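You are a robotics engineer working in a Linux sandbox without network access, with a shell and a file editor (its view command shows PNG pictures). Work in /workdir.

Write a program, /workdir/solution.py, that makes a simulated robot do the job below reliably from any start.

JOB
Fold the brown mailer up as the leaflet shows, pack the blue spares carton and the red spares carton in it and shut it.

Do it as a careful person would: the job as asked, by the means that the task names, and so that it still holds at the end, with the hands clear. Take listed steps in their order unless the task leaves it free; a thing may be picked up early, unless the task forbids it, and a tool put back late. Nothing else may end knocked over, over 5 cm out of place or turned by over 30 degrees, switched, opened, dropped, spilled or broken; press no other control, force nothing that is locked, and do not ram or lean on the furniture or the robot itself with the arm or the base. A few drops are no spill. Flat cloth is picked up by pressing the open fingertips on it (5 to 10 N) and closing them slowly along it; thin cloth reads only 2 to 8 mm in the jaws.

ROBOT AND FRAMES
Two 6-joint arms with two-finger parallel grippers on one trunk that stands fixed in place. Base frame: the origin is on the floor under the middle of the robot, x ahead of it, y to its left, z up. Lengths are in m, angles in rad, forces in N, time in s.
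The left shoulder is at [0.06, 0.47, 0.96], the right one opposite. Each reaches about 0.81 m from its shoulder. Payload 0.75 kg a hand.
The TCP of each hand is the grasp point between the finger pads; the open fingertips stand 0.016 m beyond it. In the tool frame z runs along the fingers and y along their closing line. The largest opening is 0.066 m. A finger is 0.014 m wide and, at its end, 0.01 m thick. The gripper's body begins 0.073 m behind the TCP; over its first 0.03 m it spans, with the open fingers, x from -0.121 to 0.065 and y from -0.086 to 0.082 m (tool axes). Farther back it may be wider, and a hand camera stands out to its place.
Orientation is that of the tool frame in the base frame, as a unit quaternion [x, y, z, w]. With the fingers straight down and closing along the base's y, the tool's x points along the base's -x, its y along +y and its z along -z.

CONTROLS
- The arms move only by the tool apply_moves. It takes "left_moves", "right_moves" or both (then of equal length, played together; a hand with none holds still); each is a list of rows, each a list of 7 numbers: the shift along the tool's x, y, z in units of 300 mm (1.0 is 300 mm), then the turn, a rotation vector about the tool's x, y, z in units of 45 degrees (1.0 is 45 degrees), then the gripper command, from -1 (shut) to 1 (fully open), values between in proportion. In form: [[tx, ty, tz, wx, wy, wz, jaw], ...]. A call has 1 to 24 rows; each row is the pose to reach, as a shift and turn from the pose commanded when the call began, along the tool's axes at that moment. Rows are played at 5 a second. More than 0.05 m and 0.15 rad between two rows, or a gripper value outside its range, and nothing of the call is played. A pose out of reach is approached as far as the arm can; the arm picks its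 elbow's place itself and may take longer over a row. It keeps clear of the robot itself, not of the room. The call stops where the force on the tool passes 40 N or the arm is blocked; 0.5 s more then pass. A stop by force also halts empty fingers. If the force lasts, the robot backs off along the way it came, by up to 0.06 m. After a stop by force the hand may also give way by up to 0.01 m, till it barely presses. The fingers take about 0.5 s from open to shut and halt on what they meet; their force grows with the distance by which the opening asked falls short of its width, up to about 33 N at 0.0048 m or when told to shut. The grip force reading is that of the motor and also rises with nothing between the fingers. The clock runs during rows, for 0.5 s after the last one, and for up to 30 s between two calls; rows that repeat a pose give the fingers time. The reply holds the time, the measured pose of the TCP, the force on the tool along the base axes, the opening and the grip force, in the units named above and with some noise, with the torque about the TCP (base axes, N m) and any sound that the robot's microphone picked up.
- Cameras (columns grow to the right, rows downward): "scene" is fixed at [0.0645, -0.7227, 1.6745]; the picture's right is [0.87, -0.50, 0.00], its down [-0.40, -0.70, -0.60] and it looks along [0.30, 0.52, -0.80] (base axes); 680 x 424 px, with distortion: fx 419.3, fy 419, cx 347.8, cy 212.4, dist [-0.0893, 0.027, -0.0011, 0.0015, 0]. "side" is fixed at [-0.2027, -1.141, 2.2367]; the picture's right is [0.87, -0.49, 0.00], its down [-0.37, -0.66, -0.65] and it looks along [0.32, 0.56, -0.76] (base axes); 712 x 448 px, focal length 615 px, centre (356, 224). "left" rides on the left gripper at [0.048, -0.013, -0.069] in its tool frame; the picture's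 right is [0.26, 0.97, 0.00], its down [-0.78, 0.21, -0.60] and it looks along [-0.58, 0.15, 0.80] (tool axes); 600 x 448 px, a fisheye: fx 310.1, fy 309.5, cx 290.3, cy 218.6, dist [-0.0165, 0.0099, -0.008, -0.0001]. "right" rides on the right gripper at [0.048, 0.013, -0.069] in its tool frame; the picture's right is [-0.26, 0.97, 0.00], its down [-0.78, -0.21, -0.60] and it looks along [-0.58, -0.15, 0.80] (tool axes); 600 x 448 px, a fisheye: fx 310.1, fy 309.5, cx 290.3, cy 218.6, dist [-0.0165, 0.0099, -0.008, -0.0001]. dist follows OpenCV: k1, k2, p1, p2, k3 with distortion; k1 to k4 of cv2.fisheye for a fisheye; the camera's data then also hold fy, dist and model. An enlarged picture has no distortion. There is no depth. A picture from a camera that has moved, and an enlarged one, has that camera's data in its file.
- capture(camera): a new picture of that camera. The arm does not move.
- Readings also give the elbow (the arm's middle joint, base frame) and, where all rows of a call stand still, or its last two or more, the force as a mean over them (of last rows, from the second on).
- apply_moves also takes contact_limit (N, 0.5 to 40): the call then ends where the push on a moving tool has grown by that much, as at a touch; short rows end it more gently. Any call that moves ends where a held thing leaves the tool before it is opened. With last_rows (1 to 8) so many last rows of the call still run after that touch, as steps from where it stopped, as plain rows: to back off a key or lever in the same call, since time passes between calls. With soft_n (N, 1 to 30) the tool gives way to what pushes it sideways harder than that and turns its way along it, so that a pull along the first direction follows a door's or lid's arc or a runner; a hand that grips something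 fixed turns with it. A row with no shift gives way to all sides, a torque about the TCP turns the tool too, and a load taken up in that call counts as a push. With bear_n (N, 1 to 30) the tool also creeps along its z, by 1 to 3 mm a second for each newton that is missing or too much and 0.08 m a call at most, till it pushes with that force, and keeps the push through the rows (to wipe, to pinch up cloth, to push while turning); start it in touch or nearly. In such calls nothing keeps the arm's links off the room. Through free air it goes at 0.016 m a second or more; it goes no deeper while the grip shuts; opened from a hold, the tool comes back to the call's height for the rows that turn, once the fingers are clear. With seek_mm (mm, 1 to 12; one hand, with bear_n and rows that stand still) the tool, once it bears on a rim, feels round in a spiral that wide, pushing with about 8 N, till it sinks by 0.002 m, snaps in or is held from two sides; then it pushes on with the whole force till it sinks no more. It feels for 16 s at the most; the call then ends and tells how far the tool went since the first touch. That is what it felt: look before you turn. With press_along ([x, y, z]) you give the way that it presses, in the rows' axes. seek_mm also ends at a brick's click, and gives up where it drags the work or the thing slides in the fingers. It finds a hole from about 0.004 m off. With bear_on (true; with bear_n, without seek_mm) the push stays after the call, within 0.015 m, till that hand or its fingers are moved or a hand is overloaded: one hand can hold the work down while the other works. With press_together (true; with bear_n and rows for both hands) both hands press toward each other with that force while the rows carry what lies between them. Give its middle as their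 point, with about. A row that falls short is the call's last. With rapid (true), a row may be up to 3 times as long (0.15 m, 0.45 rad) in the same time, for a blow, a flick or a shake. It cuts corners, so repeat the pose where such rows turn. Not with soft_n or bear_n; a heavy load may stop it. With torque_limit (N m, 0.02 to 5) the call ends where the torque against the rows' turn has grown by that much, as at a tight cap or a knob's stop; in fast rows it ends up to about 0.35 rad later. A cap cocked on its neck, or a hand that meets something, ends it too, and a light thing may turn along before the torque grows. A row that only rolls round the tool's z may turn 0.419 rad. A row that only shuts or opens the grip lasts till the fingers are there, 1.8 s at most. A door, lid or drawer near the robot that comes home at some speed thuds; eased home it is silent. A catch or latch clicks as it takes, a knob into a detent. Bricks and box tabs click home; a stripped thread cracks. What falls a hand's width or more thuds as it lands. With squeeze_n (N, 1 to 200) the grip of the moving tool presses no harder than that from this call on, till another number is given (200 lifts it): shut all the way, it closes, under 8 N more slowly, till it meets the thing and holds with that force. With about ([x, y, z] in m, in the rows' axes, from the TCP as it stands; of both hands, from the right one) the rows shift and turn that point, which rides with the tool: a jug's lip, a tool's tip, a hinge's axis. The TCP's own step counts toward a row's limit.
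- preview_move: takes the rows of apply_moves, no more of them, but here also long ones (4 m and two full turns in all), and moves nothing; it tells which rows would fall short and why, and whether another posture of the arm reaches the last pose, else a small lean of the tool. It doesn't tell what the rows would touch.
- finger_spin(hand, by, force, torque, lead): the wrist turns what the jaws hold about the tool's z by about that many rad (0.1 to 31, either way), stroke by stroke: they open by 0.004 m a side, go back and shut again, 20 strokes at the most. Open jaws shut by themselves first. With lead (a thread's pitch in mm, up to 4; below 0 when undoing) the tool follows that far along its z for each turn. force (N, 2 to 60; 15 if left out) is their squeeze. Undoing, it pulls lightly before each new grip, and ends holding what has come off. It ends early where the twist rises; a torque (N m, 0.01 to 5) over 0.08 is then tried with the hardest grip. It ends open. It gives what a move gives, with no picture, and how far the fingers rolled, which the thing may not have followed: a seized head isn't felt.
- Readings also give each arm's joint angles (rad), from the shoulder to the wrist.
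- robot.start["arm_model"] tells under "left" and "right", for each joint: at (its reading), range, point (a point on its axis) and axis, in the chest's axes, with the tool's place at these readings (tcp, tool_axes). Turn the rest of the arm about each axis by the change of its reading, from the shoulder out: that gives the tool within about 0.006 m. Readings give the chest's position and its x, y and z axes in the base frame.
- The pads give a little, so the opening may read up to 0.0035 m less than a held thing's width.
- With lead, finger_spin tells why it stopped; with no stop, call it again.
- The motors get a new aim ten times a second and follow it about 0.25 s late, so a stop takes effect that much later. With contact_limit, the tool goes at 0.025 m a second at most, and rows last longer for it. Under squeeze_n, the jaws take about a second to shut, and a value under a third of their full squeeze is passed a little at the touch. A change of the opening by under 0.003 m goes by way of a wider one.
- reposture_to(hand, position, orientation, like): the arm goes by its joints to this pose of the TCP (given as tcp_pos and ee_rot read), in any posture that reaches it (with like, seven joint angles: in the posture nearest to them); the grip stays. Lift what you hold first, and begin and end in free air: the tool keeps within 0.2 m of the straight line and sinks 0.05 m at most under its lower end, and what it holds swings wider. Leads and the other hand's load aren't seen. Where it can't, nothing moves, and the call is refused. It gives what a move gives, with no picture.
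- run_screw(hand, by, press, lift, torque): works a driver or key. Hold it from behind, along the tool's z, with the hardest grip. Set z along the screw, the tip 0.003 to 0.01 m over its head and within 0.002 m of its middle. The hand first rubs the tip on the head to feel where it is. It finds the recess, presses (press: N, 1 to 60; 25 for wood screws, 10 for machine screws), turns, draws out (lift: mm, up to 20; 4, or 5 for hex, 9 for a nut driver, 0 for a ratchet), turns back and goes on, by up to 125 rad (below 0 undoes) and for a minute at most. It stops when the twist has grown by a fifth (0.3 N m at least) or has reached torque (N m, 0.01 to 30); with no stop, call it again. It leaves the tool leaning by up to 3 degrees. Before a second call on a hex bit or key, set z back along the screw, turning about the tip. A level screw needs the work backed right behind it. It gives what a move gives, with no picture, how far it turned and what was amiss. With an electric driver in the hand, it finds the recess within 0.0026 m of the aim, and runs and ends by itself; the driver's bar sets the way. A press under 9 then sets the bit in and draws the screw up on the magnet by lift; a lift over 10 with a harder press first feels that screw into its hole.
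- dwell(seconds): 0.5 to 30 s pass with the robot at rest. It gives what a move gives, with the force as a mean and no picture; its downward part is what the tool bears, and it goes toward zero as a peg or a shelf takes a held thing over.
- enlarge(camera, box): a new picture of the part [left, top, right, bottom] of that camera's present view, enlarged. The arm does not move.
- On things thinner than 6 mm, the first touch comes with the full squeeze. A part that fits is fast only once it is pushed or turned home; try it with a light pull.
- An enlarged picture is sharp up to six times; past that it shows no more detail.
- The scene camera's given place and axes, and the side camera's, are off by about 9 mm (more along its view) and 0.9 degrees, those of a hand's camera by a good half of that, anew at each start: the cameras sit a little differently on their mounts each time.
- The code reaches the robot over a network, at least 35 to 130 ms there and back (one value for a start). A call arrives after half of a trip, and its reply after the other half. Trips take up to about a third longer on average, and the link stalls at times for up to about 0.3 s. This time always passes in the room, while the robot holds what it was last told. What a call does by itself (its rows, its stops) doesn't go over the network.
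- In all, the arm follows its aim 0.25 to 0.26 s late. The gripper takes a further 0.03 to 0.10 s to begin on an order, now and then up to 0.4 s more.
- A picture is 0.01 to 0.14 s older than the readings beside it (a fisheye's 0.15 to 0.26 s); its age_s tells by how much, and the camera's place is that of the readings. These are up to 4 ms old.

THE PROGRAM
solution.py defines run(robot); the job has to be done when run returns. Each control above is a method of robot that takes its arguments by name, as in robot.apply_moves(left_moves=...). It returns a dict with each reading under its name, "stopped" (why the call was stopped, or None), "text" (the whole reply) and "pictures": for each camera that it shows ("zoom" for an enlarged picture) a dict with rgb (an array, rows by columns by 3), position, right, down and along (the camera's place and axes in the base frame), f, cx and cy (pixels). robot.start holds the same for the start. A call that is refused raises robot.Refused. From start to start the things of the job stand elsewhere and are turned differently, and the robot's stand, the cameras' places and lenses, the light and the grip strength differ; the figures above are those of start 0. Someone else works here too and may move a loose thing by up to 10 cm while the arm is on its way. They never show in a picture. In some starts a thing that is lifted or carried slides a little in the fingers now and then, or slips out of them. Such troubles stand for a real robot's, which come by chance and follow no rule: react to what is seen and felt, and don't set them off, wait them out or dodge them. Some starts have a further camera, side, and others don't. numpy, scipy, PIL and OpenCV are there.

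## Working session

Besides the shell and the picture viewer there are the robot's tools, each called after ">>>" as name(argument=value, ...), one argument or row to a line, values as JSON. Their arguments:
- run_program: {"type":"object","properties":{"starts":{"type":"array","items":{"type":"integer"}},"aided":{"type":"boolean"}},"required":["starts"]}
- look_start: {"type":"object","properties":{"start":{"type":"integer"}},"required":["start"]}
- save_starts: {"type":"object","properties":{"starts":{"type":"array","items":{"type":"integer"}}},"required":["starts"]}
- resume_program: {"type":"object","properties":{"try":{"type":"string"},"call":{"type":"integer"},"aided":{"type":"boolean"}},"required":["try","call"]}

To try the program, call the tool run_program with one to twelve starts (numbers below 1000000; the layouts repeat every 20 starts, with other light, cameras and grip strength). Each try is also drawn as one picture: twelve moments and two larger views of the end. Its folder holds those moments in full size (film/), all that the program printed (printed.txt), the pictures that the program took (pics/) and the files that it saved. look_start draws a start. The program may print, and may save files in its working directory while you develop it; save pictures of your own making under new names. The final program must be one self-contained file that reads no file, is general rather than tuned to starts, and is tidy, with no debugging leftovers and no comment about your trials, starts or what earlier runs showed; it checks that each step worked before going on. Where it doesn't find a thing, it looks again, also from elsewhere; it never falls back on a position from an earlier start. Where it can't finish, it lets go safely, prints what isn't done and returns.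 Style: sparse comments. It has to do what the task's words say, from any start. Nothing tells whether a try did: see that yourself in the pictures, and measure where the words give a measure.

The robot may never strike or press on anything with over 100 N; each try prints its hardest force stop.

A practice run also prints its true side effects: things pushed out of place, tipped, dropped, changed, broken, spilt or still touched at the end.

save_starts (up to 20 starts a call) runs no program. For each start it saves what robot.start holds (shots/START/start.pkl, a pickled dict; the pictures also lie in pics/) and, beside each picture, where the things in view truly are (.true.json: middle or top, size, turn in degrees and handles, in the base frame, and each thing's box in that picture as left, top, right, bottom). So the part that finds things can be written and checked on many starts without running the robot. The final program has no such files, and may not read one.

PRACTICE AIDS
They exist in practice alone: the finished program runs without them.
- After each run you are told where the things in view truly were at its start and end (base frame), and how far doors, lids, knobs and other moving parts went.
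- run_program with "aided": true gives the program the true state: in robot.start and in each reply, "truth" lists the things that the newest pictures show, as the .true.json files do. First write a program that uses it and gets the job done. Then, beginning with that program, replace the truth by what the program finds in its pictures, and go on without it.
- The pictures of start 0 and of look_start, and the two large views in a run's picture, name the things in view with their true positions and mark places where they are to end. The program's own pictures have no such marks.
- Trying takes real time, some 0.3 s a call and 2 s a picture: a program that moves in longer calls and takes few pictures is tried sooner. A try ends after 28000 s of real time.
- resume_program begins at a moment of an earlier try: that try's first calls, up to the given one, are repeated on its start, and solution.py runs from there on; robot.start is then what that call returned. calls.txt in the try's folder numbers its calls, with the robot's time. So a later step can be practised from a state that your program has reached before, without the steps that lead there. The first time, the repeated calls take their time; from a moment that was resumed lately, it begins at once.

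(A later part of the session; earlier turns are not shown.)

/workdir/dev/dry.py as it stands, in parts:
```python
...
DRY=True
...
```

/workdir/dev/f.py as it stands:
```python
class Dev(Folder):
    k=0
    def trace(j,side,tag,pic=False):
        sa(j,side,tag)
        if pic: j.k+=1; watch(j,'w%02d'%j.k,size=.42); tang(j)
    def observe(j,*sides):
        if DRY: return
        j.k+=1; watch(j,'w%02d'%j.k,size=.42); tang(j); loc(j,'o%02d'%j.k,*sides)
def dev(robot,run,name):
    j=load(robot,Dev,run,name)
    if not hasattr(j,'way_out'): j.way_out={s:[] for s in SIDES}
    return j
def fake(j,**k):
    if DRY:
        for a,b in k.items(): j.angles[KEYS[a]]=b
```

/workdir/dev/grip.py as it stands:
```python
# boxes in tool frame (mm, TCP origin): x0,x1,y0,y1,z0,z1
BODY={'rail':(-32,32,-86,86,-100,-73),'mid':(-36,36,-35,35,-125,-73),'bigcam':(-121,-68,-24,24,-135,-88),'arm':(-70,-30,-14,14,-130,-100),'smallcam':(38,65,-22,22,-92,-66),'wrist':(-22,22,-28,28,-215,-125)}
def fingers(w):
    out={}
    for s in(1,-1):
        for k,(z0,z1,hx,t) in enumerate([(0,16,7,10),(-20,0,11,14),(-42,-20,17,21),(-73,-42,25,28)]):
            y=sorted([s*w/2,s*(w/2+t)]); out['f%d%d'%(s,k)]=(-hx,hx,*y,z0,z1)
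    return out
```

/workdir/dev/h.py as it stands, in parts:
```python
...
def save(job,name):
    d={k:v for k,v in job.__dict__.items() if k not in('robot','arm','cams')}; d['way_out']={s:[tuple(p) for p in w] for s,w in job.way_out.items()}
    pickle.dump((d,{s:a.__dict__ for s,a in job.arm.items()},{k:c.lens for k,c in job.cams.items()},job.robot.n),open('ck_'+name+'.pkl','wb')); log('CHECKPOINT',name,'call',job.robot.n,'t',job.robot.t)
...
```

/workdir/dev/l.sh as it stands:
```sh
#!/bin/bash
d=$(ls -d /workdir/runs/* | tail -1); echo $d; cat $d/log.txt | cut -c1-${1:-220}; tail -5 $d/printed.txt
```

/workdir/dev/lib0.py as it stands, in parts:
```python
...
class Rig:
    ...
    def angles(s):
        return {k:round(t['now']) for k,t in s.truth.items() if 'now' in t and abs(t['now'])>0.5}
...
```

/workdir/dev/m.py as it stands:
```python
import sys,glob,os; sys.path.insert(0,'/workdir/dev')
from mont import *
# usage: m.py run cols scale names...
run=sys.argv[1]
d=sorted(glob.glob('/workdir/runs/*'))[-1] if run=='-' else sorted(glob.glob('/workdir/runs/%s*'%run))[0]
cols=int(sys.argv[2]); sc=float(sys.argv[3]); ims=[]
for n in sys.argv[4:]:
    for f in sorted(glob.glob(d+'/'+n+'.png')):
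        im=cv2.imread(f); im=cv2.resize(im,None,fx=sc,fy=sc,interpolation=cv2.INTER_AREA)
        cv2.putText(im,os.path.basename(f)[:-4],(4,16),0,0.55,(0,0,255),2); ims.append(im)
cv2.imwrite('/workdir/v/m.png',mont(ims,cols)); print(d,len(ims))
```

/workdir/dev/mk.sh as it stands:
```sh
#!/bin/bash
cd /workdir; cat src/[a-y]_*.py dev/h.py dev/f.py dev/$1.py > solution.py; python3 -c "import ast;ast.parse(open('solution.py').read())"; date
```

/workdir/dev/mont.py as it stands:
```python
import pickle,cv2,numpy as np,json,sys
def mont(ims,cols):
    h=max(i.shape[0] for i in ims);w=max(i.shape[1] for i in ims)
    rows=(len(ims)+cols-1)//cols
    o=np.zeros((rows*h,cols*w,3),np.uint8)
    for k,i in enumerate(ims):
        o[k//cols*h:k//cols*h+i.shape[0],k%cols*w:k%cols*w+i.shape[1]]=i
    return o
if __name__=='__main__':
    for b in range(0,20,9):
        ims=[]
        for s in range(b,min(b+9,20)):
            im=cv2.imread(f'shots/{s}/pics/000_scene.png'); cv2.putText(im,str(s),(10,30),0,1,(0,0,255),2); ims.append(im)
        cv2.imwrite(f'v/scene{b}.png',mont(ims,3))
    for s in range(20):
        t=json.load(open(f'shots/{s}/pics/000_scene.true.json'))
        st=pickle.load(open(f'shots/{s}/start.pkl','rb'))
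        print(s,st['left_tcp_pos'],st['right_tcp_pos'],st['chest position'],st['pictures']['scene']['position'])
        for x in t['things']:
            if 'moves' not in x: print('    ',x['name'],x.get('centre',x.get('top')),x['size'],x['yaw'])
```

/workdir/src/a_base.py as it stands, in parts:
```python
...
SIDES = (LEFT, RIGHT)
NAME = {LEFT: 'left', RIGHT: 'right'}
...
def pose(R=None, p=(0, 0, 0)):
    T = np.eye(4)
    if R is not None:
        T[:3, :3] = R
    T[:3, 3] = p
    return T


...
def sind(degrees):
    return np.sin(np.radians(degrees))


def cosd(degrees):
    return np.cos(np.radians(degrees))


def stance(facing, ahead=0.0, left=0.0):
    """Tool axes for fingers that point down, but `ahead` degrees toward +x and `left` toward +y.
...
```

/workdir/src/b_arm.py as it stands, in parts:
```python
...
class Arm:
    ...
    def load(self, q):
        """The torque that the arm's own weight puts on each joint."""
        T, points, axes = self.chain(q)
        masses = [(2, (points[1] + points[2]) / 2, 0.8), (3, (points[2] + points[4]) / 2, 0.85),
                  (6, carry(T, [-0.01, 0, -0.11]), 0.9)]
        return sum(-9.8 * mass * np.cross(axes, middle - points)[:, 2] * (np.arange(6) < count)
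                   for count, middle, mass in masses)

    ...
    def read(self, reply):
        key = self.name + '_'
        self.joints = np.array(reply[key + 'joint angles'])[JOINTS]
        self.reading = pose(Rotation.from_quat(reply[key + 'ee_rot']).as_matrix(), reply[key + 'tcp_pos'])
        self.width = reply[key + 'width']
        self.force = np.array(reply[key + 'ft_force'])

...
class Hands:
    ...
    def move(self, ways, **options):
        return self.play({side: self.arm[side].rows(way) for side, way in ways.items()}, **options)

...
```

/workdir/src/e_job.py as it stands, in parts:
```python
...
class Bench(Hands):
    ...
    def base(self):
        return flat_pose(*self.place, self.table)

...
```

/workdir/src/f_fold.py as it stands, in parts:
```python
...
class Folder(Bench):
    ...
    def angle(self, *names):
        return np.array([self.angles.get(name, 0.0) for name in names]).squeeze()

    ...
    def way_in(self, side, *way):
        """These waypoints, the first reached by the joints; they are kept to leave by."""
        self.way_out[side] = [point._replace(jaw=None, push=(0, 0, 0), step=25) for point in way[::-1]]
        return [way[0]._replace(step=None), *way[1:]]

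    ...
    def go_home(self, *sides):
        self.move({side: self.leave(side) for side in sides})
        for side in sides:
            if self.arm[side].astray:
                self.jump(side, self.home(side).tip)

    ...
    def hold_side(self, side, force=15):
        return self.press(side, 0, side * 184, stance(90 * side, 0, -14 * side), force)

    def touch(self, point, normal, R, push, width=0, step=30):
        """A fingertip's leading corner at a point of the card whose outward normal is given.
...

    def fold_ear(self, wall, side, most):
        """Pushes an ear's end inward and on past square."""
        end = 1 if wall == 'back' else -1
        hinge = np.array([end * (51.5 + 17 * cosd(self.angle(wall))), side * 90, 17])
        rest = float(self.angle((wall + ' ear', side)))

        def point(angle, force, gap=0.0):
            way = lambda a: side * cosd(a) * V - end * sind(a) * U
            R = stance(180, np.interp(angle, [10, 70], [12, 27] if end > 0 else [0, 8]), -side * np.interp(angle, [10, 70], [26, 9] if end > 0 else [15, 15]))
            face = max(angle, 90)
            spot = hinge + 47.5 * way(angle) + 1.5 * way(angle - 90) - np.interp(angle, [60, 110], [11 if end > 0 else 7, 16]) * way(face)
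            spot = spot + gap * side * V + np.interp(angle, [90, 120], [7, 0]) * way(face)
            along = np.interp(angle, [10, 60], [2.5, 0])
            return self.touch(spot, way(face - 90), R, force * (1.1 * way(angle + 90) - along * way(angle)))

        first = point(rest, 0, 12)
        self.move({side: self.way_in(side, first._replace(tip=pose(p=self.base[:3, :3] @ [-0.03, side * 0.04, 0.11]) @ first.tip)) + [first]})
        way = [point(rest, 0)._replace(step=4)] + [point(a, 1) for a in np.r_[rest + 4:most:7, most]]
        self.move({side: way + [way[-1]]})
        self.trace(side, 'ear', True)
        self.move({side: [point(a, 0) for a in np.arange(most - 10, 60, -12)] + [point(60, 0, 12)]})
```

```bash
cd /workdir && python3 - <<'E'
import re
s=open('src/f_fold.py').read()
old=s[s.index("    def fold_ear"):]
new='''    def fold_ear(self, wall, side, most, wait=0):
        """Pushes an ear's end inward and on past square."""
        end = 1 if wall == 'back' else -1
        hinge = np.array([end * (51.5 + 17 * cosd(self.angle(wall))), side * 90, 17])
        rest = float(self.angle((wall + ' ear', side)))
        leans = [(20, 10, 24), (5, 25, 10), (0, 27, 0)] if end > 0 else [(20, 0, 18), (15, 0, 18), (0, -10, 5)]

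        def point(angle, force, gap=0.0):
            way = lambda a: side * cosd(a) * V - end * sind(a) * U
            twist, ahead, inward = (np.interp(angle, [10, 80, 150], column) for column in np.transpose(leans))
            R = stance(180 + side * twist, ahead, -side * inward)
            face = max(angle, 90)
            spot = hinge + 47.5 * way(angle) + 1.5 * way(angle - 90) - np.interp(angle, [60, 110], [11 if end > 0 else 7, 16]) * way(face)
            spot = spot + gap * side * V + np.interp(angle, [90, 120], [7, 0]) * way(face)
            along = np.interp(angle, [10, 60], [2.5, 0])
            return self.touch(spot, way(face - 90), R, force * (1.3 * way(angle + 90) - along * way(angle)))

        first = point(rest, 0, 12)
        self.move({side: self.way_in(side, first._replace(tip=pose(p=self.base[:3, :3] @ [-0.02, side * 0.04, 0.11]) @ first.tip)) + [first]})
        way = [point(rest, 0)._replace(step=4)] + [point(a, 1) for a in np.r_[rest + 4:most:7, most]]
        for k in range(0, len(way), 5):
            self.move({side: way[k:k + 5]})
            self.trace(side, 'ear', True)
        self.move({side: [way[-1]] * (1 + 5 * wait)})
        self.move({side: [point(a, 0) for a in np.arange(most - 10, 70, -12)] + [point(70, 0, 12)]})
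        self.way_out[side] = [self.way_out[side][-1]]
'''
open('src/f_fold.py','w').write(s.replace(old,new))
E
cat > dev/x5.py <<'E'
def run(robot):
    j=dev(robot,'048','work'); j.angles['back']=65
    for side in SIDES:
        j.move({-side:j.hold_side(-side)})
        for wall in('front','back'):
            j.fold_ear(wall,side,165,3*(not DRY)); fake(j,**{NAME[side][0]+wall[0].upper()+'E':85}); j.go_home(side);  j.observe(side)
        j.go_home(-side)
    j.observe(*SIDES); save(j,'ears')
E
dev/mk.sh x5 && python3 dev/dry.py
```

```text
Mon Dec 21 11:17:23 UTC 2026
38 hh157 | r ->[0,-184,6] q3>89 q4 0..17 q5>39 q6 -33..120 body(42,rail,r.wing) fing(1,f-10,r.inner) z77 x0.30
16 hh242 | l ->[-61,158,14] q3>111 q4 1..36 q5>24 q6 -156..-65 body(62,rail,l.front ear) fing(9,f10,l.front ear) z71 x0.24
 8 hh229 | l ->[-41,147,14] q3>125 q4 33..36 q5>24 q6 -155..-153 body(58,rail,l.front ear) fing(-2,f10,l.front ear) z71 x0.24
 5 hh215 | l ->[-15,133,14] q3>119 q4 30..33 q5>27 q6 -154..-154 body(47,smallcam,l.wing) fing(7,f-10,l.outer) z70 x0.27
 5 hh189 | l ->[-6,108,14] q3>113 q4 26..29 q5>30 q6 -153..-151 body(27,smallcam,l.wing) fing(7,f-10,l.outer) z70 x0.30
 5 hh158 | l ->[-17,86,15] q3>104 q4 17..24 q5>34 q6 -149..-145 body(26,smallcam,l.wing) fing(8,f-10,l.outer) z74 x0.31
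 5 hh134 | l ->[-30,72,15] q3>96 q4 13..16 q5>45 q6 -145..-144 body(32,smallcam,l.wing) fing(9,f-10,base) z82 x0.32
 2 hh130 | l ->[-36,68,15] q3>96 q4 13..13 q5>53 q6 -144..-144 body(38,smallcam,l.wing) fing(6,f-12,l.front ear) z82 x0.31
 1 hh130 | l ->[-36,68,15] q3>96 q4 13..13 q5>53 q6 -144..-144 body(41,smallcam,l.wing) fing(6,f-12,l.front ear) z82 x0.31
 9 hh133 | l ->[-6,130,14] q3>96 q4 13..29 q5>30 q6 -155..-144 body(26,smallcam,l.wing) fing(7,f-10,l.outer) z70 x0.30
21 hh211 | l ->[-20,200,175] q3>110 q4 0..29 q5>30 q6 -155..-54 body(36,smallcam,l.wing) fing(7,f-10,l.outer) z71 x0.29
17 hh254 | l ->[69,159,13] q3>111 q4 2..45 q5>23 q6 -173..-63 body(5,rail,l.wing) fing(11,f10,l.back ear) z57 x0.30
 8 hh230 | l ->[49,144,14] q3>114 q4 36..45 q5>17 q6 -173..-166 body(0,rail,l.wing) fing(-2,f10,l.back ear) z56 x0.27
 5 hh200 | l ->[27,125,16] q3>119 q4 -20..29 q5>10 q6 -159..-110 body(32,smallcam,l.wing) fing(6,f10,l.back ear) z59 x0.23
 5 hh163 | l ->[21,98,16] q3>115 q4 -46..-32 q5>13 q6 -99..-85 body(25,mid,front) fing(-2,f12,l.front ear) z57 x0.22
 5 hh139 | l ->[27,80,13] q3>108 q4 -46..-43 q5>24 q6 -89..-85 body(19,mid,front) fing(-5,f-12,l.front ear) z53 x0.22
 5 hh123 | l ->[42,68,14] q3>101 q4 -43..-41 q5>32 q6 -95..-91 body(19,bigcam,front) fing(1,f-12,l.front ear) z52 x0.23
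 1 hh123 | l ->[43,68,14] q3>101 q4 -41..-41 q5>36 q6 -95..-95 body(19,bigcam,front) fing(7,f-10,back) z52 x0.24
 1 hh123 | l ->[43,68,14] q3>101 q4 -41..-41 q5>36 q6 -95..-95 body(19,bigcam,front) fing(7,f-10,back) z52 x0.24
 9 hh125 | l ->[24,129,17] q3>102 q4 -46..-37 q5>13 q6 -95..-85 body(19,mid,front) fing(-4,f-12,l.front ear) z52 x0.22
22 hh200 | l ->[-20,200,175] q3>110 q4 -37..30 q5>13 q6 -162..-54 body(39,mid,l.front ear) fing(9,f-10,l.outer) z64 x0.22
38 hh157 | r ->[-20,-200,175] q3>83 q4 0..17 q5>39 q6 -44..120 body(42,rail,r.wing) fing(1,f-10,r.inner) z77 x0.30
38 hh157 | l ->[0,184,6] q3>111 q4 0..24 q5>30 q6 -49..104 body(42,rail,l.wing) fing(1,f-10,l.inner) z78 x0.28
16 hh243 | r ->[-61,-158,14] q3>86 q4 1..24 q5>31 q6 -132..-51 body(62,rail,r.front ear) fing(9,f-10,r.front ear) z70 x0.27
 8 hh229 | r ->[-41,-147,14] q3>99 q4 22..24 q5>31 q6 -131..-129 body(59,mid,r.front ear) fing(-2,f-10,r.front ear) z70 x0.27
 5 hh215 | r ->[-15,-133,14] q3>92 q4 21..22 q5>35 q6 -132..-131 body(47,smallcam,r.wing) fing(7,f10,r.outer) z70 x0.30
 5 hh189 | r ->[-6,-108,14] q3>84 q4 19..20 q5>39 q6 -132..-131 body(27,smallcam,r.wing) fing(7,f10,r.outer) z70 x0.33
 5 hh157 | r ->[-17,-86,15] q3>71 q4 13..17 q5>45 q6 -130..-130 body(26,smallcam,r.wing) fing(8,f10,r.outer) z73 x0.34
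 5 hh134 | r ->[-30,-72,15] q3>57 q4 11..13 q5>59 q6 -132..-130 body(32,smallcam,lid) fing(9,f10,base) z82 x0.33
 2 hh130 | r ->[-36,-68,15] q3>58 q4 11..11 q5>69 q6 -131..-131 body(38,smallcam,r.wing) fing(6,f-12,front) z82 x0.33
 1 hh130 | r ->[-36,-68,15] q3>58 q4 11..11 q5>69 q6 -131..-131 body(41,smallcam,r.wing) fing(6,f-12,front) z82 x0.33
 9 hh133 | r ->[-6,-130,14] q3>57 q4 11..20 q5>39 q6 -133..-130 body(26,smallcam,r.wing) fing(7,f10,r.outer) z70 x0.33
21 hh211 | r ->[-20,-200,175] q3>83 q4 0..20 q5>39 q6 -133..-44 body(36,smallcam,r.wing) fing(7,f10,r.outer) z70 x0.32
16 hh254 | r ->[69,-159,13] q3>84 q4 2..27 q5>29 q6 -144..-52 body(6,rail,r.wing) fing(11,f-10,r.back ear) z55 x0.32
 8 hh231 | r ->[49,-144,14] q3>87 q4 17..27 q5>24 q6 -143..-135 body(1,rail,r.wing) fing(-1,f-10,r.back ear) z55 x0.29
 5 hh199 | r ->[27,-125,16] q3>93 q4 -13..12 q5>22 q6 -130..-109 body(32,smallcam,r.wing) fing(6,f-10,r.back ear) z57 x0.25
 5 hh163 | r ->[21,-98,16] q3>86 q4 -28..-18 q5>24 q6 -104..-97 body(24,mid,front) fing(-2,f-12,r.front ear) z55 x0.23
 5 hh139 | r ->[27,-80,13] q3>76 q4 -29..-29 q5>34 q6 -99..-97 body(18,mid,front) fing(-5,f12,r.front ear) z52 x0.23
 5 hh123 | r ->[42,-68,14] q3>66 q4 -29..-29 q5>43 q6 -104..-100 body(18,mid,r.front ear) fing(1,f12,r.front ear) z52 x0.24
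 1 hh122 | r ->[43,-68,14] q3>66 q4 -29..-29 q5>48 q6 -104..-104 body(18,bigcam,front) fing(7,f-10,back) z52 x0.25
 1 hh122 | r ->[43,-68,14] q3>66 q4 -29..-29 q5>48 q6 -104..-104 body(18,bigcam,front) fing(7,f-10,back) z52 x0.25
 9 hh125 | r ->[24,-129,17] q3>68 q4 -29..-21 q5>23 q6 -103..-97 body(19,mid,front) fing(-4,f12,r.front ear) z52 x0.23
21 hh200 | r ->[-20,-200,175] q3>83 q4 -21..23 q5>23 q6 -140..-44 body(38,mid,r.front ear) fing(9,f10,r.outer) z61 x0.24
38 hh157 | l ->[-20,200,175] q3>110 q4 0..24 q5>30 q6 -54..104 body(42,rail,l.wing) fing(1,f-10,l.inner) z78 x0.28
```

```bash
cd /workdir && sed -i 's/\[(20, 10, 24), (5, 25, 10), (0, 27, 0)\]/[(14, 14, 22), (3, 20, 5), (0, 25, 0)]/' src/f_fold.py && cat > dev/x5.py <<'E'
def run(robot):
    j=dev(robot,'048','work'); j.angles['back']=65
    if DRY: j.angles['back']=78
    for side in SIDES:
        j.move({-side:j.hold_side(-side)})
        for wall in('back','front'):
            j.fold_ear(wall,side,165,3*(not DRY)); fake(j,**{NAME[side][0]+wall[0].upper()+'E':85}); j.go_home(side);  j.observe(side)
        j.go_home(-side)
    j.observe(*SIDES); save(j,'ears')
E
dev/mk.sh x5 && python3 dev/dry.py | grep -v '^38' | cut -c1-150
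```

```text
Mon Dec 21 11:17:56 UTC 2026
17 hh247 | l ->[66,159,14] q3>110 q4 1..42 q5>17 q6 -173..-66 body(-8,rail,l.wing) fing(10,f-10,l.inner) z56 x0.28
 8 hh225 | l ->[46,144,15] q3>116 q4 23..41 q5>13 q6 -173..-157 body(-11,rail,l.wing) fing(-2,f10,l.back ear) z56 x0.26
 5 hh193 | l ->[23,125,17] q3>118 q4 -19..13 q5>13 q6 -147..-113 body(8,smallcam,l.wing) fing(6,f10,l.back ear) z62 x0.23
 5 hh158 | l ->[15,98,16] q3>111 q4 -32..-24 q5>21 q6 -109..-101 body(16,smallcam,l.wing) fing(10,f-10,l.outer) z69 x0.22
 5 hh137 | l ->[23,80,14] q3>106 q4 -36..-33 q5>29 q6 -99..-97 body(22,smallcam,lid) fing(8,f-10,base) z61 x0.22
 5 hh123 | l ->[39,68,14] q3>101 q4 -38..-37 q5>34 q6 -98..-97 body(9,smallcam,lid) fing(8,f-10,back) z58 x0.23
 1 hh123 | l ->[39,68,14] q3>101 q4 -37..-37 q5>36 q6 -99..-99 body(9,smallcam,lid) fing(8,f-10,back) z58 x0.24
 1 hh123 | l ->[39,68,14] q3>101 q4 -37..-37 q5>36 q6 -99..-99 body(9,smallcam,lid) fing(8,f-10,back) z58 x0.24
 9 hh125 | l ->[19,129,17] q3>102 q4 -37..-26 q5>21 q6 -108..-97 body(14,smallcam,l.wing) fing(8,f-10,base) z58 x0.22
23 hh193 | l ->[-20,200,175] q3>110 q4 -26..25 q5>20 q6 -163..-54 body(18,smallcam,l.wing) fing(10,f-10,l.outer) z73 x0.23
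16 hh242 | l ->[-61,158,14] q3>112 q4 1..36 q5>24 q6 -156..-62 body(62,rail,l.front ear) fing(9,f10,l.front ear) z71 x0.24
 8 hh229 | l ->[-41,147,14] q3>125 q4 33..36 q5>24 q6 -155..-153 body(54,rail,l.wing) fing(-2,f10,l.front ear) z71 x0.24
 5 hh215 | l ->[-15,133,14] q3>119 q4 30..33 q5>27 q6 -154..-154 body(32,smallcam,l.wing) fing(7,f-10,l.outer) z70 x0.27
 5 hh189 | l ->[-6,108,14] q3>113 q4 26..29 q5>30 q6 -153..-151 body(6,smallcam,l.wing) fing(7,f-10,l.outer) z70 x0.30
 5 hh158 | l ->[-17,86,15] q3>104 q4 17..24 q5>34 q6 -149..-145 body(5,smallcam,l.wing) fing(1,f11,l.back ear) z74 x0.31
 5 hh134 | l ->[-30,72,15] q3>96 q4 13..16 q5>45 q6 -145..-144 body(12,smallcam,l.wing) fing(9,f-10,base) z82 x0.32
 2 hh130 | l ->[-36,68,15] q3>96 q4 13..13 q5>53 q6 -144..-144 body(21,smallcam,l.wing) fing(6,f-12,l.front ear) z82 x0.31
 1 hh130 | l ->[-36,68,15] q3>96 q4 13..13 q5>53 q6 -144..-144 body(22,smallcam,l.back ear) fing(6,f-12,l.front ear) z82 x0.31
 9 hh133 | l ->[-6,130,14] q3>96 q4 13..29 q5>30 q6 -155..-144 body(6,smallcam,l.wing) fing(1,f12,l.back ear) z70 x0.30
21 hh211 | l ->[-20,200,175] q3>110 q4 0..29 q5>30 q6 -155..-54 body(23,smallcam,l.wing) fing(7,f-10,l.outer) z71 x0.29
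17 hh248 | r ->[66,-159,14] q3>85 q4 1..21 q5>24 q6 -143..-51 body(-7,rail,r.wing) fing(11,f-10,r.back ear) z54 x0.31
 8 hh226 | r ->[46,-144,15] q3>90 q4 8..20 q5>23 q6 -142..-131 body(-10,rail,r.wing) fing(-1,f-10,r.back ear) z54 x0.28
 5 hh193 | r ->[23,-125,17] q3>90 q4 -12..3 q5>24 q6 -126..-112 body(8,smallcam,r.wing) fing(6,f-10,r.back ear) z61 x0.25
 5 hh158 | r ->[15,-98,16] q3>81 q4 -21..-15 q5>33 q6 -110..-106 body(16,smallcam,r.wing) fing(10,f10,r.outer) z68 x0.24
 5 hh137 | r ->[23,-80,14] q3>73 q4 -25..-22 q5>41 q6 -105..-104 body(22,smallcam,lid) fing(8,f-10,base) z60 x0.23
 5 hh123 | r ->[39,-68,14] q3>65 q4 -27..-25 q5>46 q6 -106..-104 body(10,smallcam,r.wing) fing(8,f-10,back) z57 x0.24
 1 hh122 | r ->[39,-68,14] q3>65 q4 -26..-26 q5>50 q6 -106..-106 body(9,smallcam,r.wing) fing(8,f-10,back) z57 x0.25
 1 hh122 | r ->[39,-68,14] q3>65 q4 -26..-26 q5>50 q6 -106..-106 body(9,smallcam,r.wing) fing(8,f-10,back) z57 x0.25
 9 hh125 | r ->[19,-129,17] q3>67 q4 -26..-17 q5>33 q6 -109..-104 body(14,smallcam,r.wing) fing(8,f-10,base) z57 x0.23
22 hh193 | r ->[-20,-200,175] q3>83 q4 -17..17 q5>30 q6 -141..-44 body(18,smallcam,r.wing) fing(10,f10,r.outer) z72 x0.25
16 hh243 | r ->[-61,-158,14] q3>86 q4 1..24 q5>31 q6 -132..-51 body(62,rail,r.front ear) fing(9,f-10,r.front ear) z70 x0.27
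 8 hh229 | r ->[-41,-147,14] q3>99 q4 22..24 q5>31 q6 -131..-129 body(55,rail,r.wing) fing(-2,f-10,r.front ear) z70 x0.27
 5 hh215 | r ->[-15,-133,14] q3>92 q4 21..22 q5>35 q6 -132..-131 body(32,smallcam,r.wing) fing(7,f10,r.outer) z70 x0.30
 5 hh189 | r ->[-6,-108,14] q3>84 q4 19..20 q5>39 q6 -132..-131 body(6,smallcam,r.wing) fing(7,f-10,r.back ear) z70 x0.33
 5 hh157 | r ->[-17,-86,15] q3>71 q4 13..17 q5>45 q6 -130..-130 body(5,smallcam,r.wing) fing(1,f-11,r.back ear) z73 x0.34
 5 hh134 | r ->[-30,-72,15] q3>57 q4 11..13 q5>59 q6 -132..-130 body(12,smallcam,r.wing) fing(9,f10,base) z82 x0.33
 2 hh130 | r ->[-36,-68,15] q3>58 q4 11..11 q5>69 q6 -131..-131 body(21,smallcam,r.wing) fing(6,f-12,front) z82 x0.33
 1 hh130 | r ->[-36,-68,15] q3>58 q4 11..11 q5>69 q6 -131..-131 body(22,smallcam,r.back ear) fing(6,f-12,front) z82 x0.33
 9 hh133 | r ->[-6,-130,14] q3>57 q4 11..20 q5>39 q6 -133..-130 body(6,smallcam,r.wing) fing(1,f-12,r.back ear) z70 x0.33
21 hh211 | r ->[-20,-200,175] q3>83 q4 0..20 q5>39 q6 -133..-44 body(23,smallcam,r.wing) fing(7,f10,r.outer) z70 x0.32
```

```bash
cd /workdir && sed -i 's/\[(14, 14, 22), (3, 20, 5), (0, 25, 0)\] if end > 0 else \[(20, 0, 18), (15, 0, 18), (0, -10, 5)\]/[(90, 6, 22), (90, 20, 9), (90, 29, 0)] if end > 0 else [(20, 0, 18), (15, 6, 16), (0, -10, 5)]/' src/f_fold.py && sed -i "s/j.angles\['back'\]=78/j.angles['back']=76/" dev/x5.py && dev/mk.sh x5 && python3 dev/dry.py | grep -v '^38' | cut -c1-150 | awk 'NR<=15 || (NR>20 && NR<=30)'
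```

```text
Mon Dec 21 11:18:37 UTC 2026
 9 hh227 | l ->[63,156,14] q3>110 q4 5..36 q5>28 q6 -96..-64 body(8,bigcam,l.wing) fing(9,f-10,l.inner) z64 x0.33
 8 hh205 | l ->[43,141,15] q3>111 q4 29..36 q5>22 q6 -95..-85 body(7,bigcam,l.wing) fing(-2,f10,l.back ear) z64 x0.31
 5 hh171 | l ->[21,123,16] q3>117 q4 -6..24 q5>17 q6 -79..-43 body(-5,rail,l.wing) fing(7,f10,l.back ear) z68 x0.28
 5 hh131 | l ->[15,96,15] q3>114 q4 -34..-14 q5>18 q6 -34..-11 body(4,rail,l.wing) fing(8,f-10,l.outer) z62 x0.26
 5 hh103 | l ->[22,78,13] q3>108 q4 -43..-37 q5>25 q6 -7..0 body(12,rail,front) fing(5,f-10,base) z54 x0.26
 5 hh86 | l ->[38,67,13] q3>102 q4 -46..-44 q5>33 q6 0..1 body(3,rail,front) fing(5,f-10,base) z49 x0.27
 1 hh86 | l ->[38,66,13] q3>102 q4 -45..-45 q5>36 q6 0..0 body(3,rail,front) fing(5,f-10,base) z49 x0.28
 1 hh86 | l ->[38,66,13] q3>102 q4 -45..-45 q5>36 q6 0..0 body(3,rail,front) fing(5,f-10,base) z49 x0.28
 9 hh88 | l ->[18,127,16] q3>103 q4 -46..-18 q5>17 q6 -30..1 body(5,rail,front) fing(5,f-10,base) z49 x0.26
14 hh170 | l ->[-20,200,175] q3>110 q4 -18..26 q5>17 q6 -87..-30 body(7,rail,l.wing) fing(9,f-10,l.outer) z67 x0.27
16 hh242 | l ->[-61,158,14] q3>112 q4 1..36 q5>24 q6 -156..-62 body(62,rail,l.front ear) fing(9,f10,l.front ear) z71 x0.24
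 8 hh229 | l ->[-41,147,14] q3>125 q4 33..36 q5>24 q6 -155..-153 body(58,rail,l.front ear) fing(-2,f10,l.front ear) z71 x0.24
 5 hh213 | l ->[-15,134,14] q3>120 q4 26..32 q5>25 q6 -153..-149 body(35,smallcam,l.wing) fing(8,f-10,l.outer) z71 x0.27
 5 hh185 | l ->[-6,108,15] q3>116 q4 17..24 q5>24 q6 -148..-141 body(19,smallcam,l.wing) fing(7,f10,l.back ear) z74 x0.23
 5 hh156 | l ->[-17,86,15] q3>105 q4 13..16 q5>28 q6 -141..-140 body(17,smallcam,l.wing) fing(3,f11,l.back ear) z78 x0.23
 8 hh228 | r ->[63,-156,14] q3>85 q4 5..24 q5>35 q6 -69..-50 body(8,bigcam,r.wing) fing(9,f10,r.inner) z63 x0.35
 8 hh205 | r ->[43,-141,15] q3>83 q4 16..24 q5>31 q6 -69..-60 body(8,bigcam,r.wing) fing(-2,f-10,r.back ear) z63 x0.33
 5 hh171 | r ->[21,-123,16] q3>89 q4 -5..12 q5>29 q6 -56..-35 body(-5,rail,r.wing) fing(7,f-10,r.back ear) z68 x0.29
 5 hh131 | r ->[15,-96,15] q3>84 q4 -22..-9 q5>30 q6 -30..-17 body(5,rail,r.wing) fing(8,f10,r.outer) z61 x0.27
 5 hh103 | r ->[22,-78,13] q3>76 q4 -29..-24 q5>36 q6 -15..-10 body(12,rail,front) fing(5,f10,base) z53 x0.27
 5 hh86 | r ->[38,-67,13] q3>68 q4 -33..-31 q5>43 q6 -10..-9 body(3,rail,front) fing(5,f10,base) z49 x0.28
 1 hh86 | r ->[38,-66,13] q3>68 q4 -32..-32 q5>47 q6 -10..-10 body(2,rail,front) fing(5,f10,base) z49 x0.29
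 1 hh86 | r ->[38,-66,13] q3>68 q4 -32..-32 q5>47 q6 -10..-10 body(2,rail,front) fing(5,f10,base) z49 x0.29
 9 hh88 | r ->[18,-127,16] q3>70 q4 -33..-12 q5>29 q6 -29..-9 body(5,rail,front) fing(5,f10,base) z49 x0.27
13 hh170 | r ->[-20,-200,175] q3>83 q4 -12..21 q5>29 q6 -67..-29 body(8,rail,r.wing) fing(9,f10,r.outer) z67 x0.29
```

```bash
cd /workdir && sed -i 's/\[(90, 6, 22), (90, 20, 9), (90, 29, 0)\]/[(90, 7, 22), (103, 21, 10), (90, 28, 0)]/; s/np.interp(angle, \[10, 80, 150\], column)/np.interp(angle, [10, 65, 150], column)/' src/f_fold.py && dev/mk.sh x5 && python3 dev/dry.py | grep -v '^38' | cut -c1-150 | awk 'NR<=10'
```

```text
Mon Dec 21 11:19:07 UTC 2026
 9 hh227 | l ->[63,156,15] q3>111 q4 5..37 q5>27 q6 -97..-64 body(9,bigcam,l.wing) fing(9,f-10,l.inner) z64 x0.33
 8 hh203 | l ->[46,141,15] q3>112 q4 27..36 q5>20 q6 -96..-79 body(9,bigcam,l.wing) fing(-2,f10,l.back ear) z64 x0.30
 5 hh168 | l ->[26,124,17] q3>117 q4 -22..20 q5>15 q6 -70..-16 body(-1,rail,l.wing) fing(4,f10,l.back ear) z68 x0.27
 5 hh128 | l ->[20,96,18] q3>113 q4 -38..-30 q5>18 q6 -5..0 body(4,rail,l.wing) fing(10,f-10,l.outer) z62 x0.26
 5 hh101 | l ->[22,78,13] q3>108 q4 -43..-40 q5>26 q6 2..3 body(12,rail,front) fing(5,f-10,base) z53 x0.26
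 5 hh86 | l ->[38,67,13] q3>102 q4 -44..-43 q5>33 q6 -1..1 body(4,rail,front) fing(5,f-10,base) z52 x0.27
 1 hh86 | l ->[38,66,13] q3>102 q4 -43..-43 q5>36 q6 -2..-2 body(4,rail,front) fing(5,f-10,base) z52 x0.28
 1 hh86 | l ->[38,66,13] q3>102 q4 -43..-43 q5>36 q6 -2..-2 body(4,rail,front) fing(5,f-10,base) z52 x0.28
 9 hh88 | l ->[23,128,18] q3>103 q4 -44..-32 q5>18 q6 -4..3 body(6,rail,front) fing(5,f-10,base) z52 x0.26
14 hh167 | l ->[-20,200,175] q3>110 q4 -32..26 q5>17 q6 -87..-4 body(6,rail,l.wing) fing(10,f-10,l.outer) z66 x0.27
```

>>> resume_program(
  try="048_start19",
  call=116,
  aided=true,
)

```text
start 19: the program ran to its end; ended at 390 s after 83 calls; force stops 0; side effects: none; picture: runs/049_start19/film.png
truly, at the start (base frame, m): brown mailer middle [0.351, 0.015, 0.741], turned -65.0 degrees; blue spares carton middle [0.625, -0.107, 0.748], turned 157.0 degrees; brown mailer inside top [0.354, 0.017, 0.743], turned -65.0 degrees; red spares carton middle [0.524, -0.144, 0.748], turned -38.0 degrees; brown mailer right inner wall middle [0.429, -0.154, 0.741], turned to -0.0 degrees (shut 90.0, open 0.0); brown mailer right wall top middle [0.416, -0.126, 0.741], turned to -0.0 degrees (shut 90.0, open 0.0); brown mailer right outer wall middle [0.402, -0.096, 0.741], turned to -0.0 degrees (shut 90.0, open 0.0); brown mailer right front ear middle [0.326, -0.12, 0.741], turned to -0.0 degrees (shut 90.0, open 0.0); fifth rib middle [0.459, -0.373, 0.762], turned 0.0 degrees; third rib middle [0.491, -0.369, 0.762], turned 0.0 degrees; brown mailer left outer wall middle [0.3, 0.126, 0.741], turned to -0.0 degrees (shut 90.0, open 0.0); brown mailer right back ear middle [0.47, -0.054, 0.741], turned to 0.0 degrees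 (shut 90.0, open 0.0); brown mailer left wall top middle [0.286, 0.156, 0.741], turned to -0.0 degrees (shut 90.0, open 0.0); brown mailer left back ear middle [0.376, 0.15, 0.741], turned to 0.0 degrees (shut 90.0, open 0.0); brown mailer left inner wall middle [0.273, 0.184, 0.741], turned to -0.0 degrees (shut 90.0, open 0.0); seventh rib middle [0.523, -0.377, 0.762], turned 0.0 degrees
truly, at the end (base frame, m): brown mailer middle [0.397, 0.068, 0.742], turned -88.0 degrees; blue spares carton middle [0.625, -0.107, 0.748], turned 157.0 degrees; brown mailer inside top [0.401, 0.069, 0.743], turned -88.0 degrees; red spares carton middle [0.524, -0.144, 0.748], turned -38.0 degrees; brown mailer right front ear middle [0.346, -0.046, 0.769], turned to -0.7 degrees (shut 90.0, open 0.0); brown mailer left front ear middle [0.346, 0.178, 0.77], turned to 16.3 degrees (shut 90.0, open 0.0); brown mailer right inner wall middle [0.403, -0.118, 0.742], turned to 0.3 degrees (shut 90.0, open 0.0); brown mailer left inner wall middle [0.392, 0.255, 0.741], turned to 0.4 degrees (shut 90.0, open 0.0); brown mailer right wall top middle [0.402, -0.086, 0.742], turned to -0.3 degrees (shut 90.0, open 0.0); brown mailer right lid wing middle [0.518, -0.031, 0.827], turned to 0.1 degrees (shut 90.0, open 0.0); brown mailer left wall top middle [0.393, 0.223, 0.742], turned to -0.4 degrees (shut 90.0, open 0.0); brown mailer left lid wing middle [0.512, 0.175, 0.827], turned to 0.0 degrees (shut 90.0, open 0.0); brown mailer right back ear middle [0.45, -0.022, 0.777], turned to 83.8 degrees (shut 90.0, open 0.0); brown mailer left back ear middle [0.451, 0.177, 0.772], turned to 39.6 degrees (shut 90.0, open 0.0); brown mailer right outer wall middle [0.401, -0.054, 0.742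], turned to 0.0 degrees (shut 90.0, open 0.0); brown mailer left outer wall middle [0.394, 0.191, 0.742], turned to 0.0 degrees (shut 90.0, open 0.0)
truly, parts that move: brown mailer right inner wall turns from 90 (shut) to 0 (open) degrees: -0 at the start, -0 to 0.9 on the way, 0.3 at the end; brown mailer right wall top turns from 90 (shut) to 0 (open) degrees: -0 at the start, -0.5 to 0.3 on the way, -0.3 at the end; brown mailer right outer wall turns from 90 (shut) to 0 (open) degrees: -0 at the start, -1.6 to 1.5 on the way, 0 at the end; brown mailer right front ear turns from 90 (shut) to 0 (open) degrees: -0 at the start, -27.9 to 10.3 on the way, -0.7 at the end; brown mailer left outer wall turns from 90 (shut) to 0 (open) degrees: -0 at the start, -0 to 1 on the way, 0 at the end; brown mailer right back ear turns from 90 (shut) to 0 (open) degrees: 0 at the start, -5.3 to 144.7 on the way, 83.8 at the end; brown mailer left wall top turns from 90 (shut) to 0 (open) degrees: -0 at the start, -0.4 to -0 on the way, -0.4 at the end; brown mailer left back ear turns from 90 (shut) to 0 (open) degrees: 0 at the start, -5.3 to 61.4 on the way, 39.6 at the end
```

```bash
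cd /workdir && dev/l.sh 170 | grep -v '^## w'; python3 dev/m.py - 6 0.4 'w*'
```

```text
/workdir/runs/049_start19
   ear l [52.5, 142.3, 18.7] e [3.9, 1.4, 3.4] w 0.1 B=68 lBE=12 lFE=-13 rFE=-13  | box err -6 2 1.4 tilt 0
   ear l [30.6, 127.0, 21.1] e [1.7, 2.8, 3.7] w 0.1 B=83 lBE=50 lFE=-13 rFE=-13 rO=-2  | box err 0 2 -0.6 tilt 0
   ear l [39.7, 117.1, 18.6] e [16.4, 20.7, 0.9] w 0.1 B=88 lBE=61 lFE=-13 lW=6 rFE=-13  | box err 12 1 -3.6 tilt 1
   ear l [26.0, 76.3, 13.5] e [1.0, -1.4, 0.9] w 0.1 B=72 F=86 lBE=40 lFE=-13 rFE=-13  | box err 12 1 -3.6 tilt 0
   ear l [42.6, 68.0, 12.3] e [1.9, 1.4, -0.5] w 0.1 B=72 F=86 lBE=40 lFE=-13 rFE=-13  | box err 12 1 -3.6 tilt 0
   ear l [43.2, 67.8, 12.4] e [2.0, 1.4, -0.4] w 0.1 B=72 F=86 lBE=40 lFE=-13 rFE=-13  | box err 12 1 -3.6 tilt 0
## o21 136 moved [16.6, -2.0, -4.1] [(239, 353)] B=72 F=86 lFE=-13 rFE=-13  | box err -4 3 0.5 tilt 0
   ear l [-39.8, 146.1, 14.6] e [1.0, -0.9, 0.9] w 0.1 F=86 lBE=40 lFE=13 rFE=-13  | box err -4 3 0.5 tilt 0
   ear l [-15.4, 131.6, 13.9] e [-0.4, -1.9, -0.3] w 0.1 F=87 lBE=40 lFE=16 rFE=-13  | box err -4 3 0.5 tilt 0
   ear l [-7.7, 105.7, 14.7] e [-1.9, -2.0, -0.1] w 0.1 F=87 lBE=40 lFE=16 rFE=-13  | box err -4 3 0.5 tilt 0
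   ear l [-21.5, 82.6, 14.5] e [-4.2, -3.5, -0.6] w 0.1 B=72 F=87 lBE=40 lFE=16 rFE=-13  | box err -4 3 0.5 tilt 0
   ear l [-33.8, 68.6, 13.2] e [-4.0, -3.0, -1.8] w 0.1 B=72 F=87 lBE=40 lFE=16 rFE=-13  | box err -4 3 0.5 tilt 0
   ear l [-41.0, 65.1, 12.6] e [-4.8, -2.9, -2.5] w 0.1 B=72 F=87 lBE=40 lFE=16 rFE=-13  | box err -4 3 0.5 tilt 0
## o28 154 moved [0.5, -0.1, -0.0] [(213, 270)] F=86 lBE=40 lFE=16 rFE=-13  | box err -4 3 0.5 tilt 0
   ear r [46.1, -141.5, 13.8] e [-0.7, -0.5, -1.6] w 0.0 lBE=40 lFE=16 rBE=14 rFE=-13  | box err -4 3 0.5 tilt 0
   ear r [22.2, -121.8, 16.2] e [-4.9, 2.4, -1.3] w 0.0 B=66 lBE=40 lFE=16 rBE=56 rFE=-13  | box err -3 3 0.5 tilt 0
   ear r [18.7, -95.0, 16.8] e [-2.7, 1.4, -0.9] w 0.0 B=64 lBE=40 lFE=16 rBE=92 rFE=-13  | box err -3 3 0.5 tilt 0
   ear r [22.7, -78.3, 12.7] e [-0.4, -0.6, 0.1] w 0.0 B=62 F=86 lBE=40 lFE=16 rBE=122 rFE=-13  | box err -3 3 0.5 tilt 0
   ear r [39.1, -68.6, 12.4] e [0.3, -2.0, -0.3] w 0.0 B=48 F=91 lBE=40 lFE=16 rBE=145 rFE=-13  | box err 1 3 1.5 tilt 0
   ear r [39.7, -68.3, 12.7] e [0.4, -1.9, -0.0] w 0.0 B=48 F=91 lBE=40 lFE=16 rBE=145 rFE=-13  | box err 2 3 2.5 tilt 0
## o35 176 moved [6.5, 1.3, 1.6] [(175, 236)] B=52 F=87 lBE=40 lFE=16 rBE=84 rFE=-13  | box err -4 1 0.9 tilt 0
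   ear r [-41.2, -146.2, 15.3] e [-0.7, 0.8, 1.6] w 0.0 F=87 lBE=40 lFE=16 rBE=84 rFE=10  | box err -4 1 0.9 tilt 0
   ear r [-18.2, -132.1, 14.0] e [-3.5, 1.4, -0.2] w 0.0 F=87 lBE=40 lFE=16 rBE=84  | box err -4 1 0.9 tilt 0
   ear r [-9.9, -105.1, 15.4] e [-4.3, 2.6, 0.6] w 0.0 B=52 F=87 lBE=40 lFE=16 rBE=84  | box err -4 1 0.9 tilt 0
   ear r [-23.4, -81.8, 15.5] e [-6.3, 4.4, 0.4] w 0.0 B=52 F=87 lBE=40 lFE=16 rBE=84  | box err -4 1 0.9 tilt 0
   ear r [-37.2, -67.7, 14.2] e [-7.7, 4.0, -0.8] w 0.0 B=52 F=87 lBE=40 lFE=16 rBE=84  | box err -4 1 0.9 tilt 0
   ear r [-44.2, -65.8, 11.7] e [-8.3, 2.2, -3.4] w 0.0 B=52 F=84 lBE=40 lFE=16 rBE=84  | box err -4 1 0.9 tilt 0
## o42 194 moved [-0.8, -0.3, 0.2] [(183, 270)] B=52 F=84 lBE=40 lFE=16  | box err -3 2 0.8 tilt 0
## o43 199 moved [0.3, -0.1, -0.1] [(199, 273), (175, 273)] lBE=40 lFE=16 rBE=84  | box err -4 2 0.9 tilt 0
CHECKPOINT ears call 199 t 389.9
/workdir/runs/049_start19 29
```

View /workdir/v/m.png

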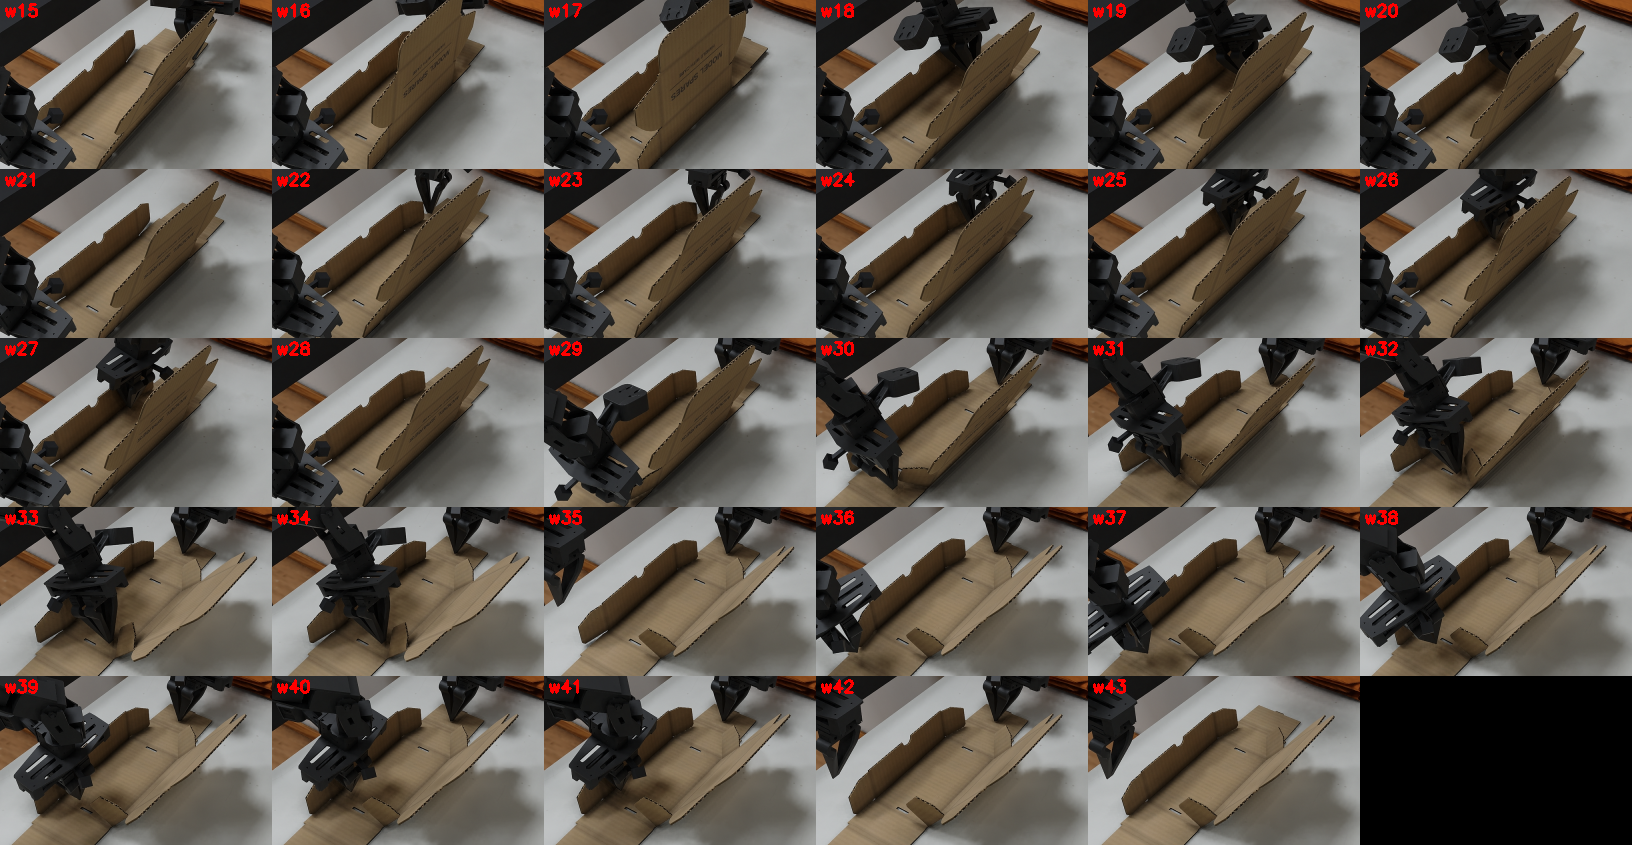

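```bash
cd /workdir && python3 dev/m.py - 3 0.8 w15 w16 w17; sed -n '117,128p' runs/049_start19/calls.txt | cut -c1-200; python3 - <<'E'
import pickle
s=pickle.load(open('/workdir/shots/19/start.pkl','rb')); print(s['arm_model']['left']['range'])
E
```

```text
/workdir/runs/049_start19 3
117 264.6 s apply_moves
118 268.0 s apply_moves
119 270.5 s apply_moves
120 272.7 s apply_moves
121 272.7 s enlarge
122 274.4 s apply_moves
123 274.4 s enlarge
124 276.0 s apply_moves
125 276.1 s enlarge
126 277.7 s apply_moves
127 277.8 s enlarge
128 279.4 s apply_moves
[[-3.05433, 3.05433], [-1.81514, 1.22173], [0.0, 0.0], [0.03491, 3.10669], [-3.05433, 3.05433], [-1.8326, 2.19911], [-3.05433, 3.05433]]
```

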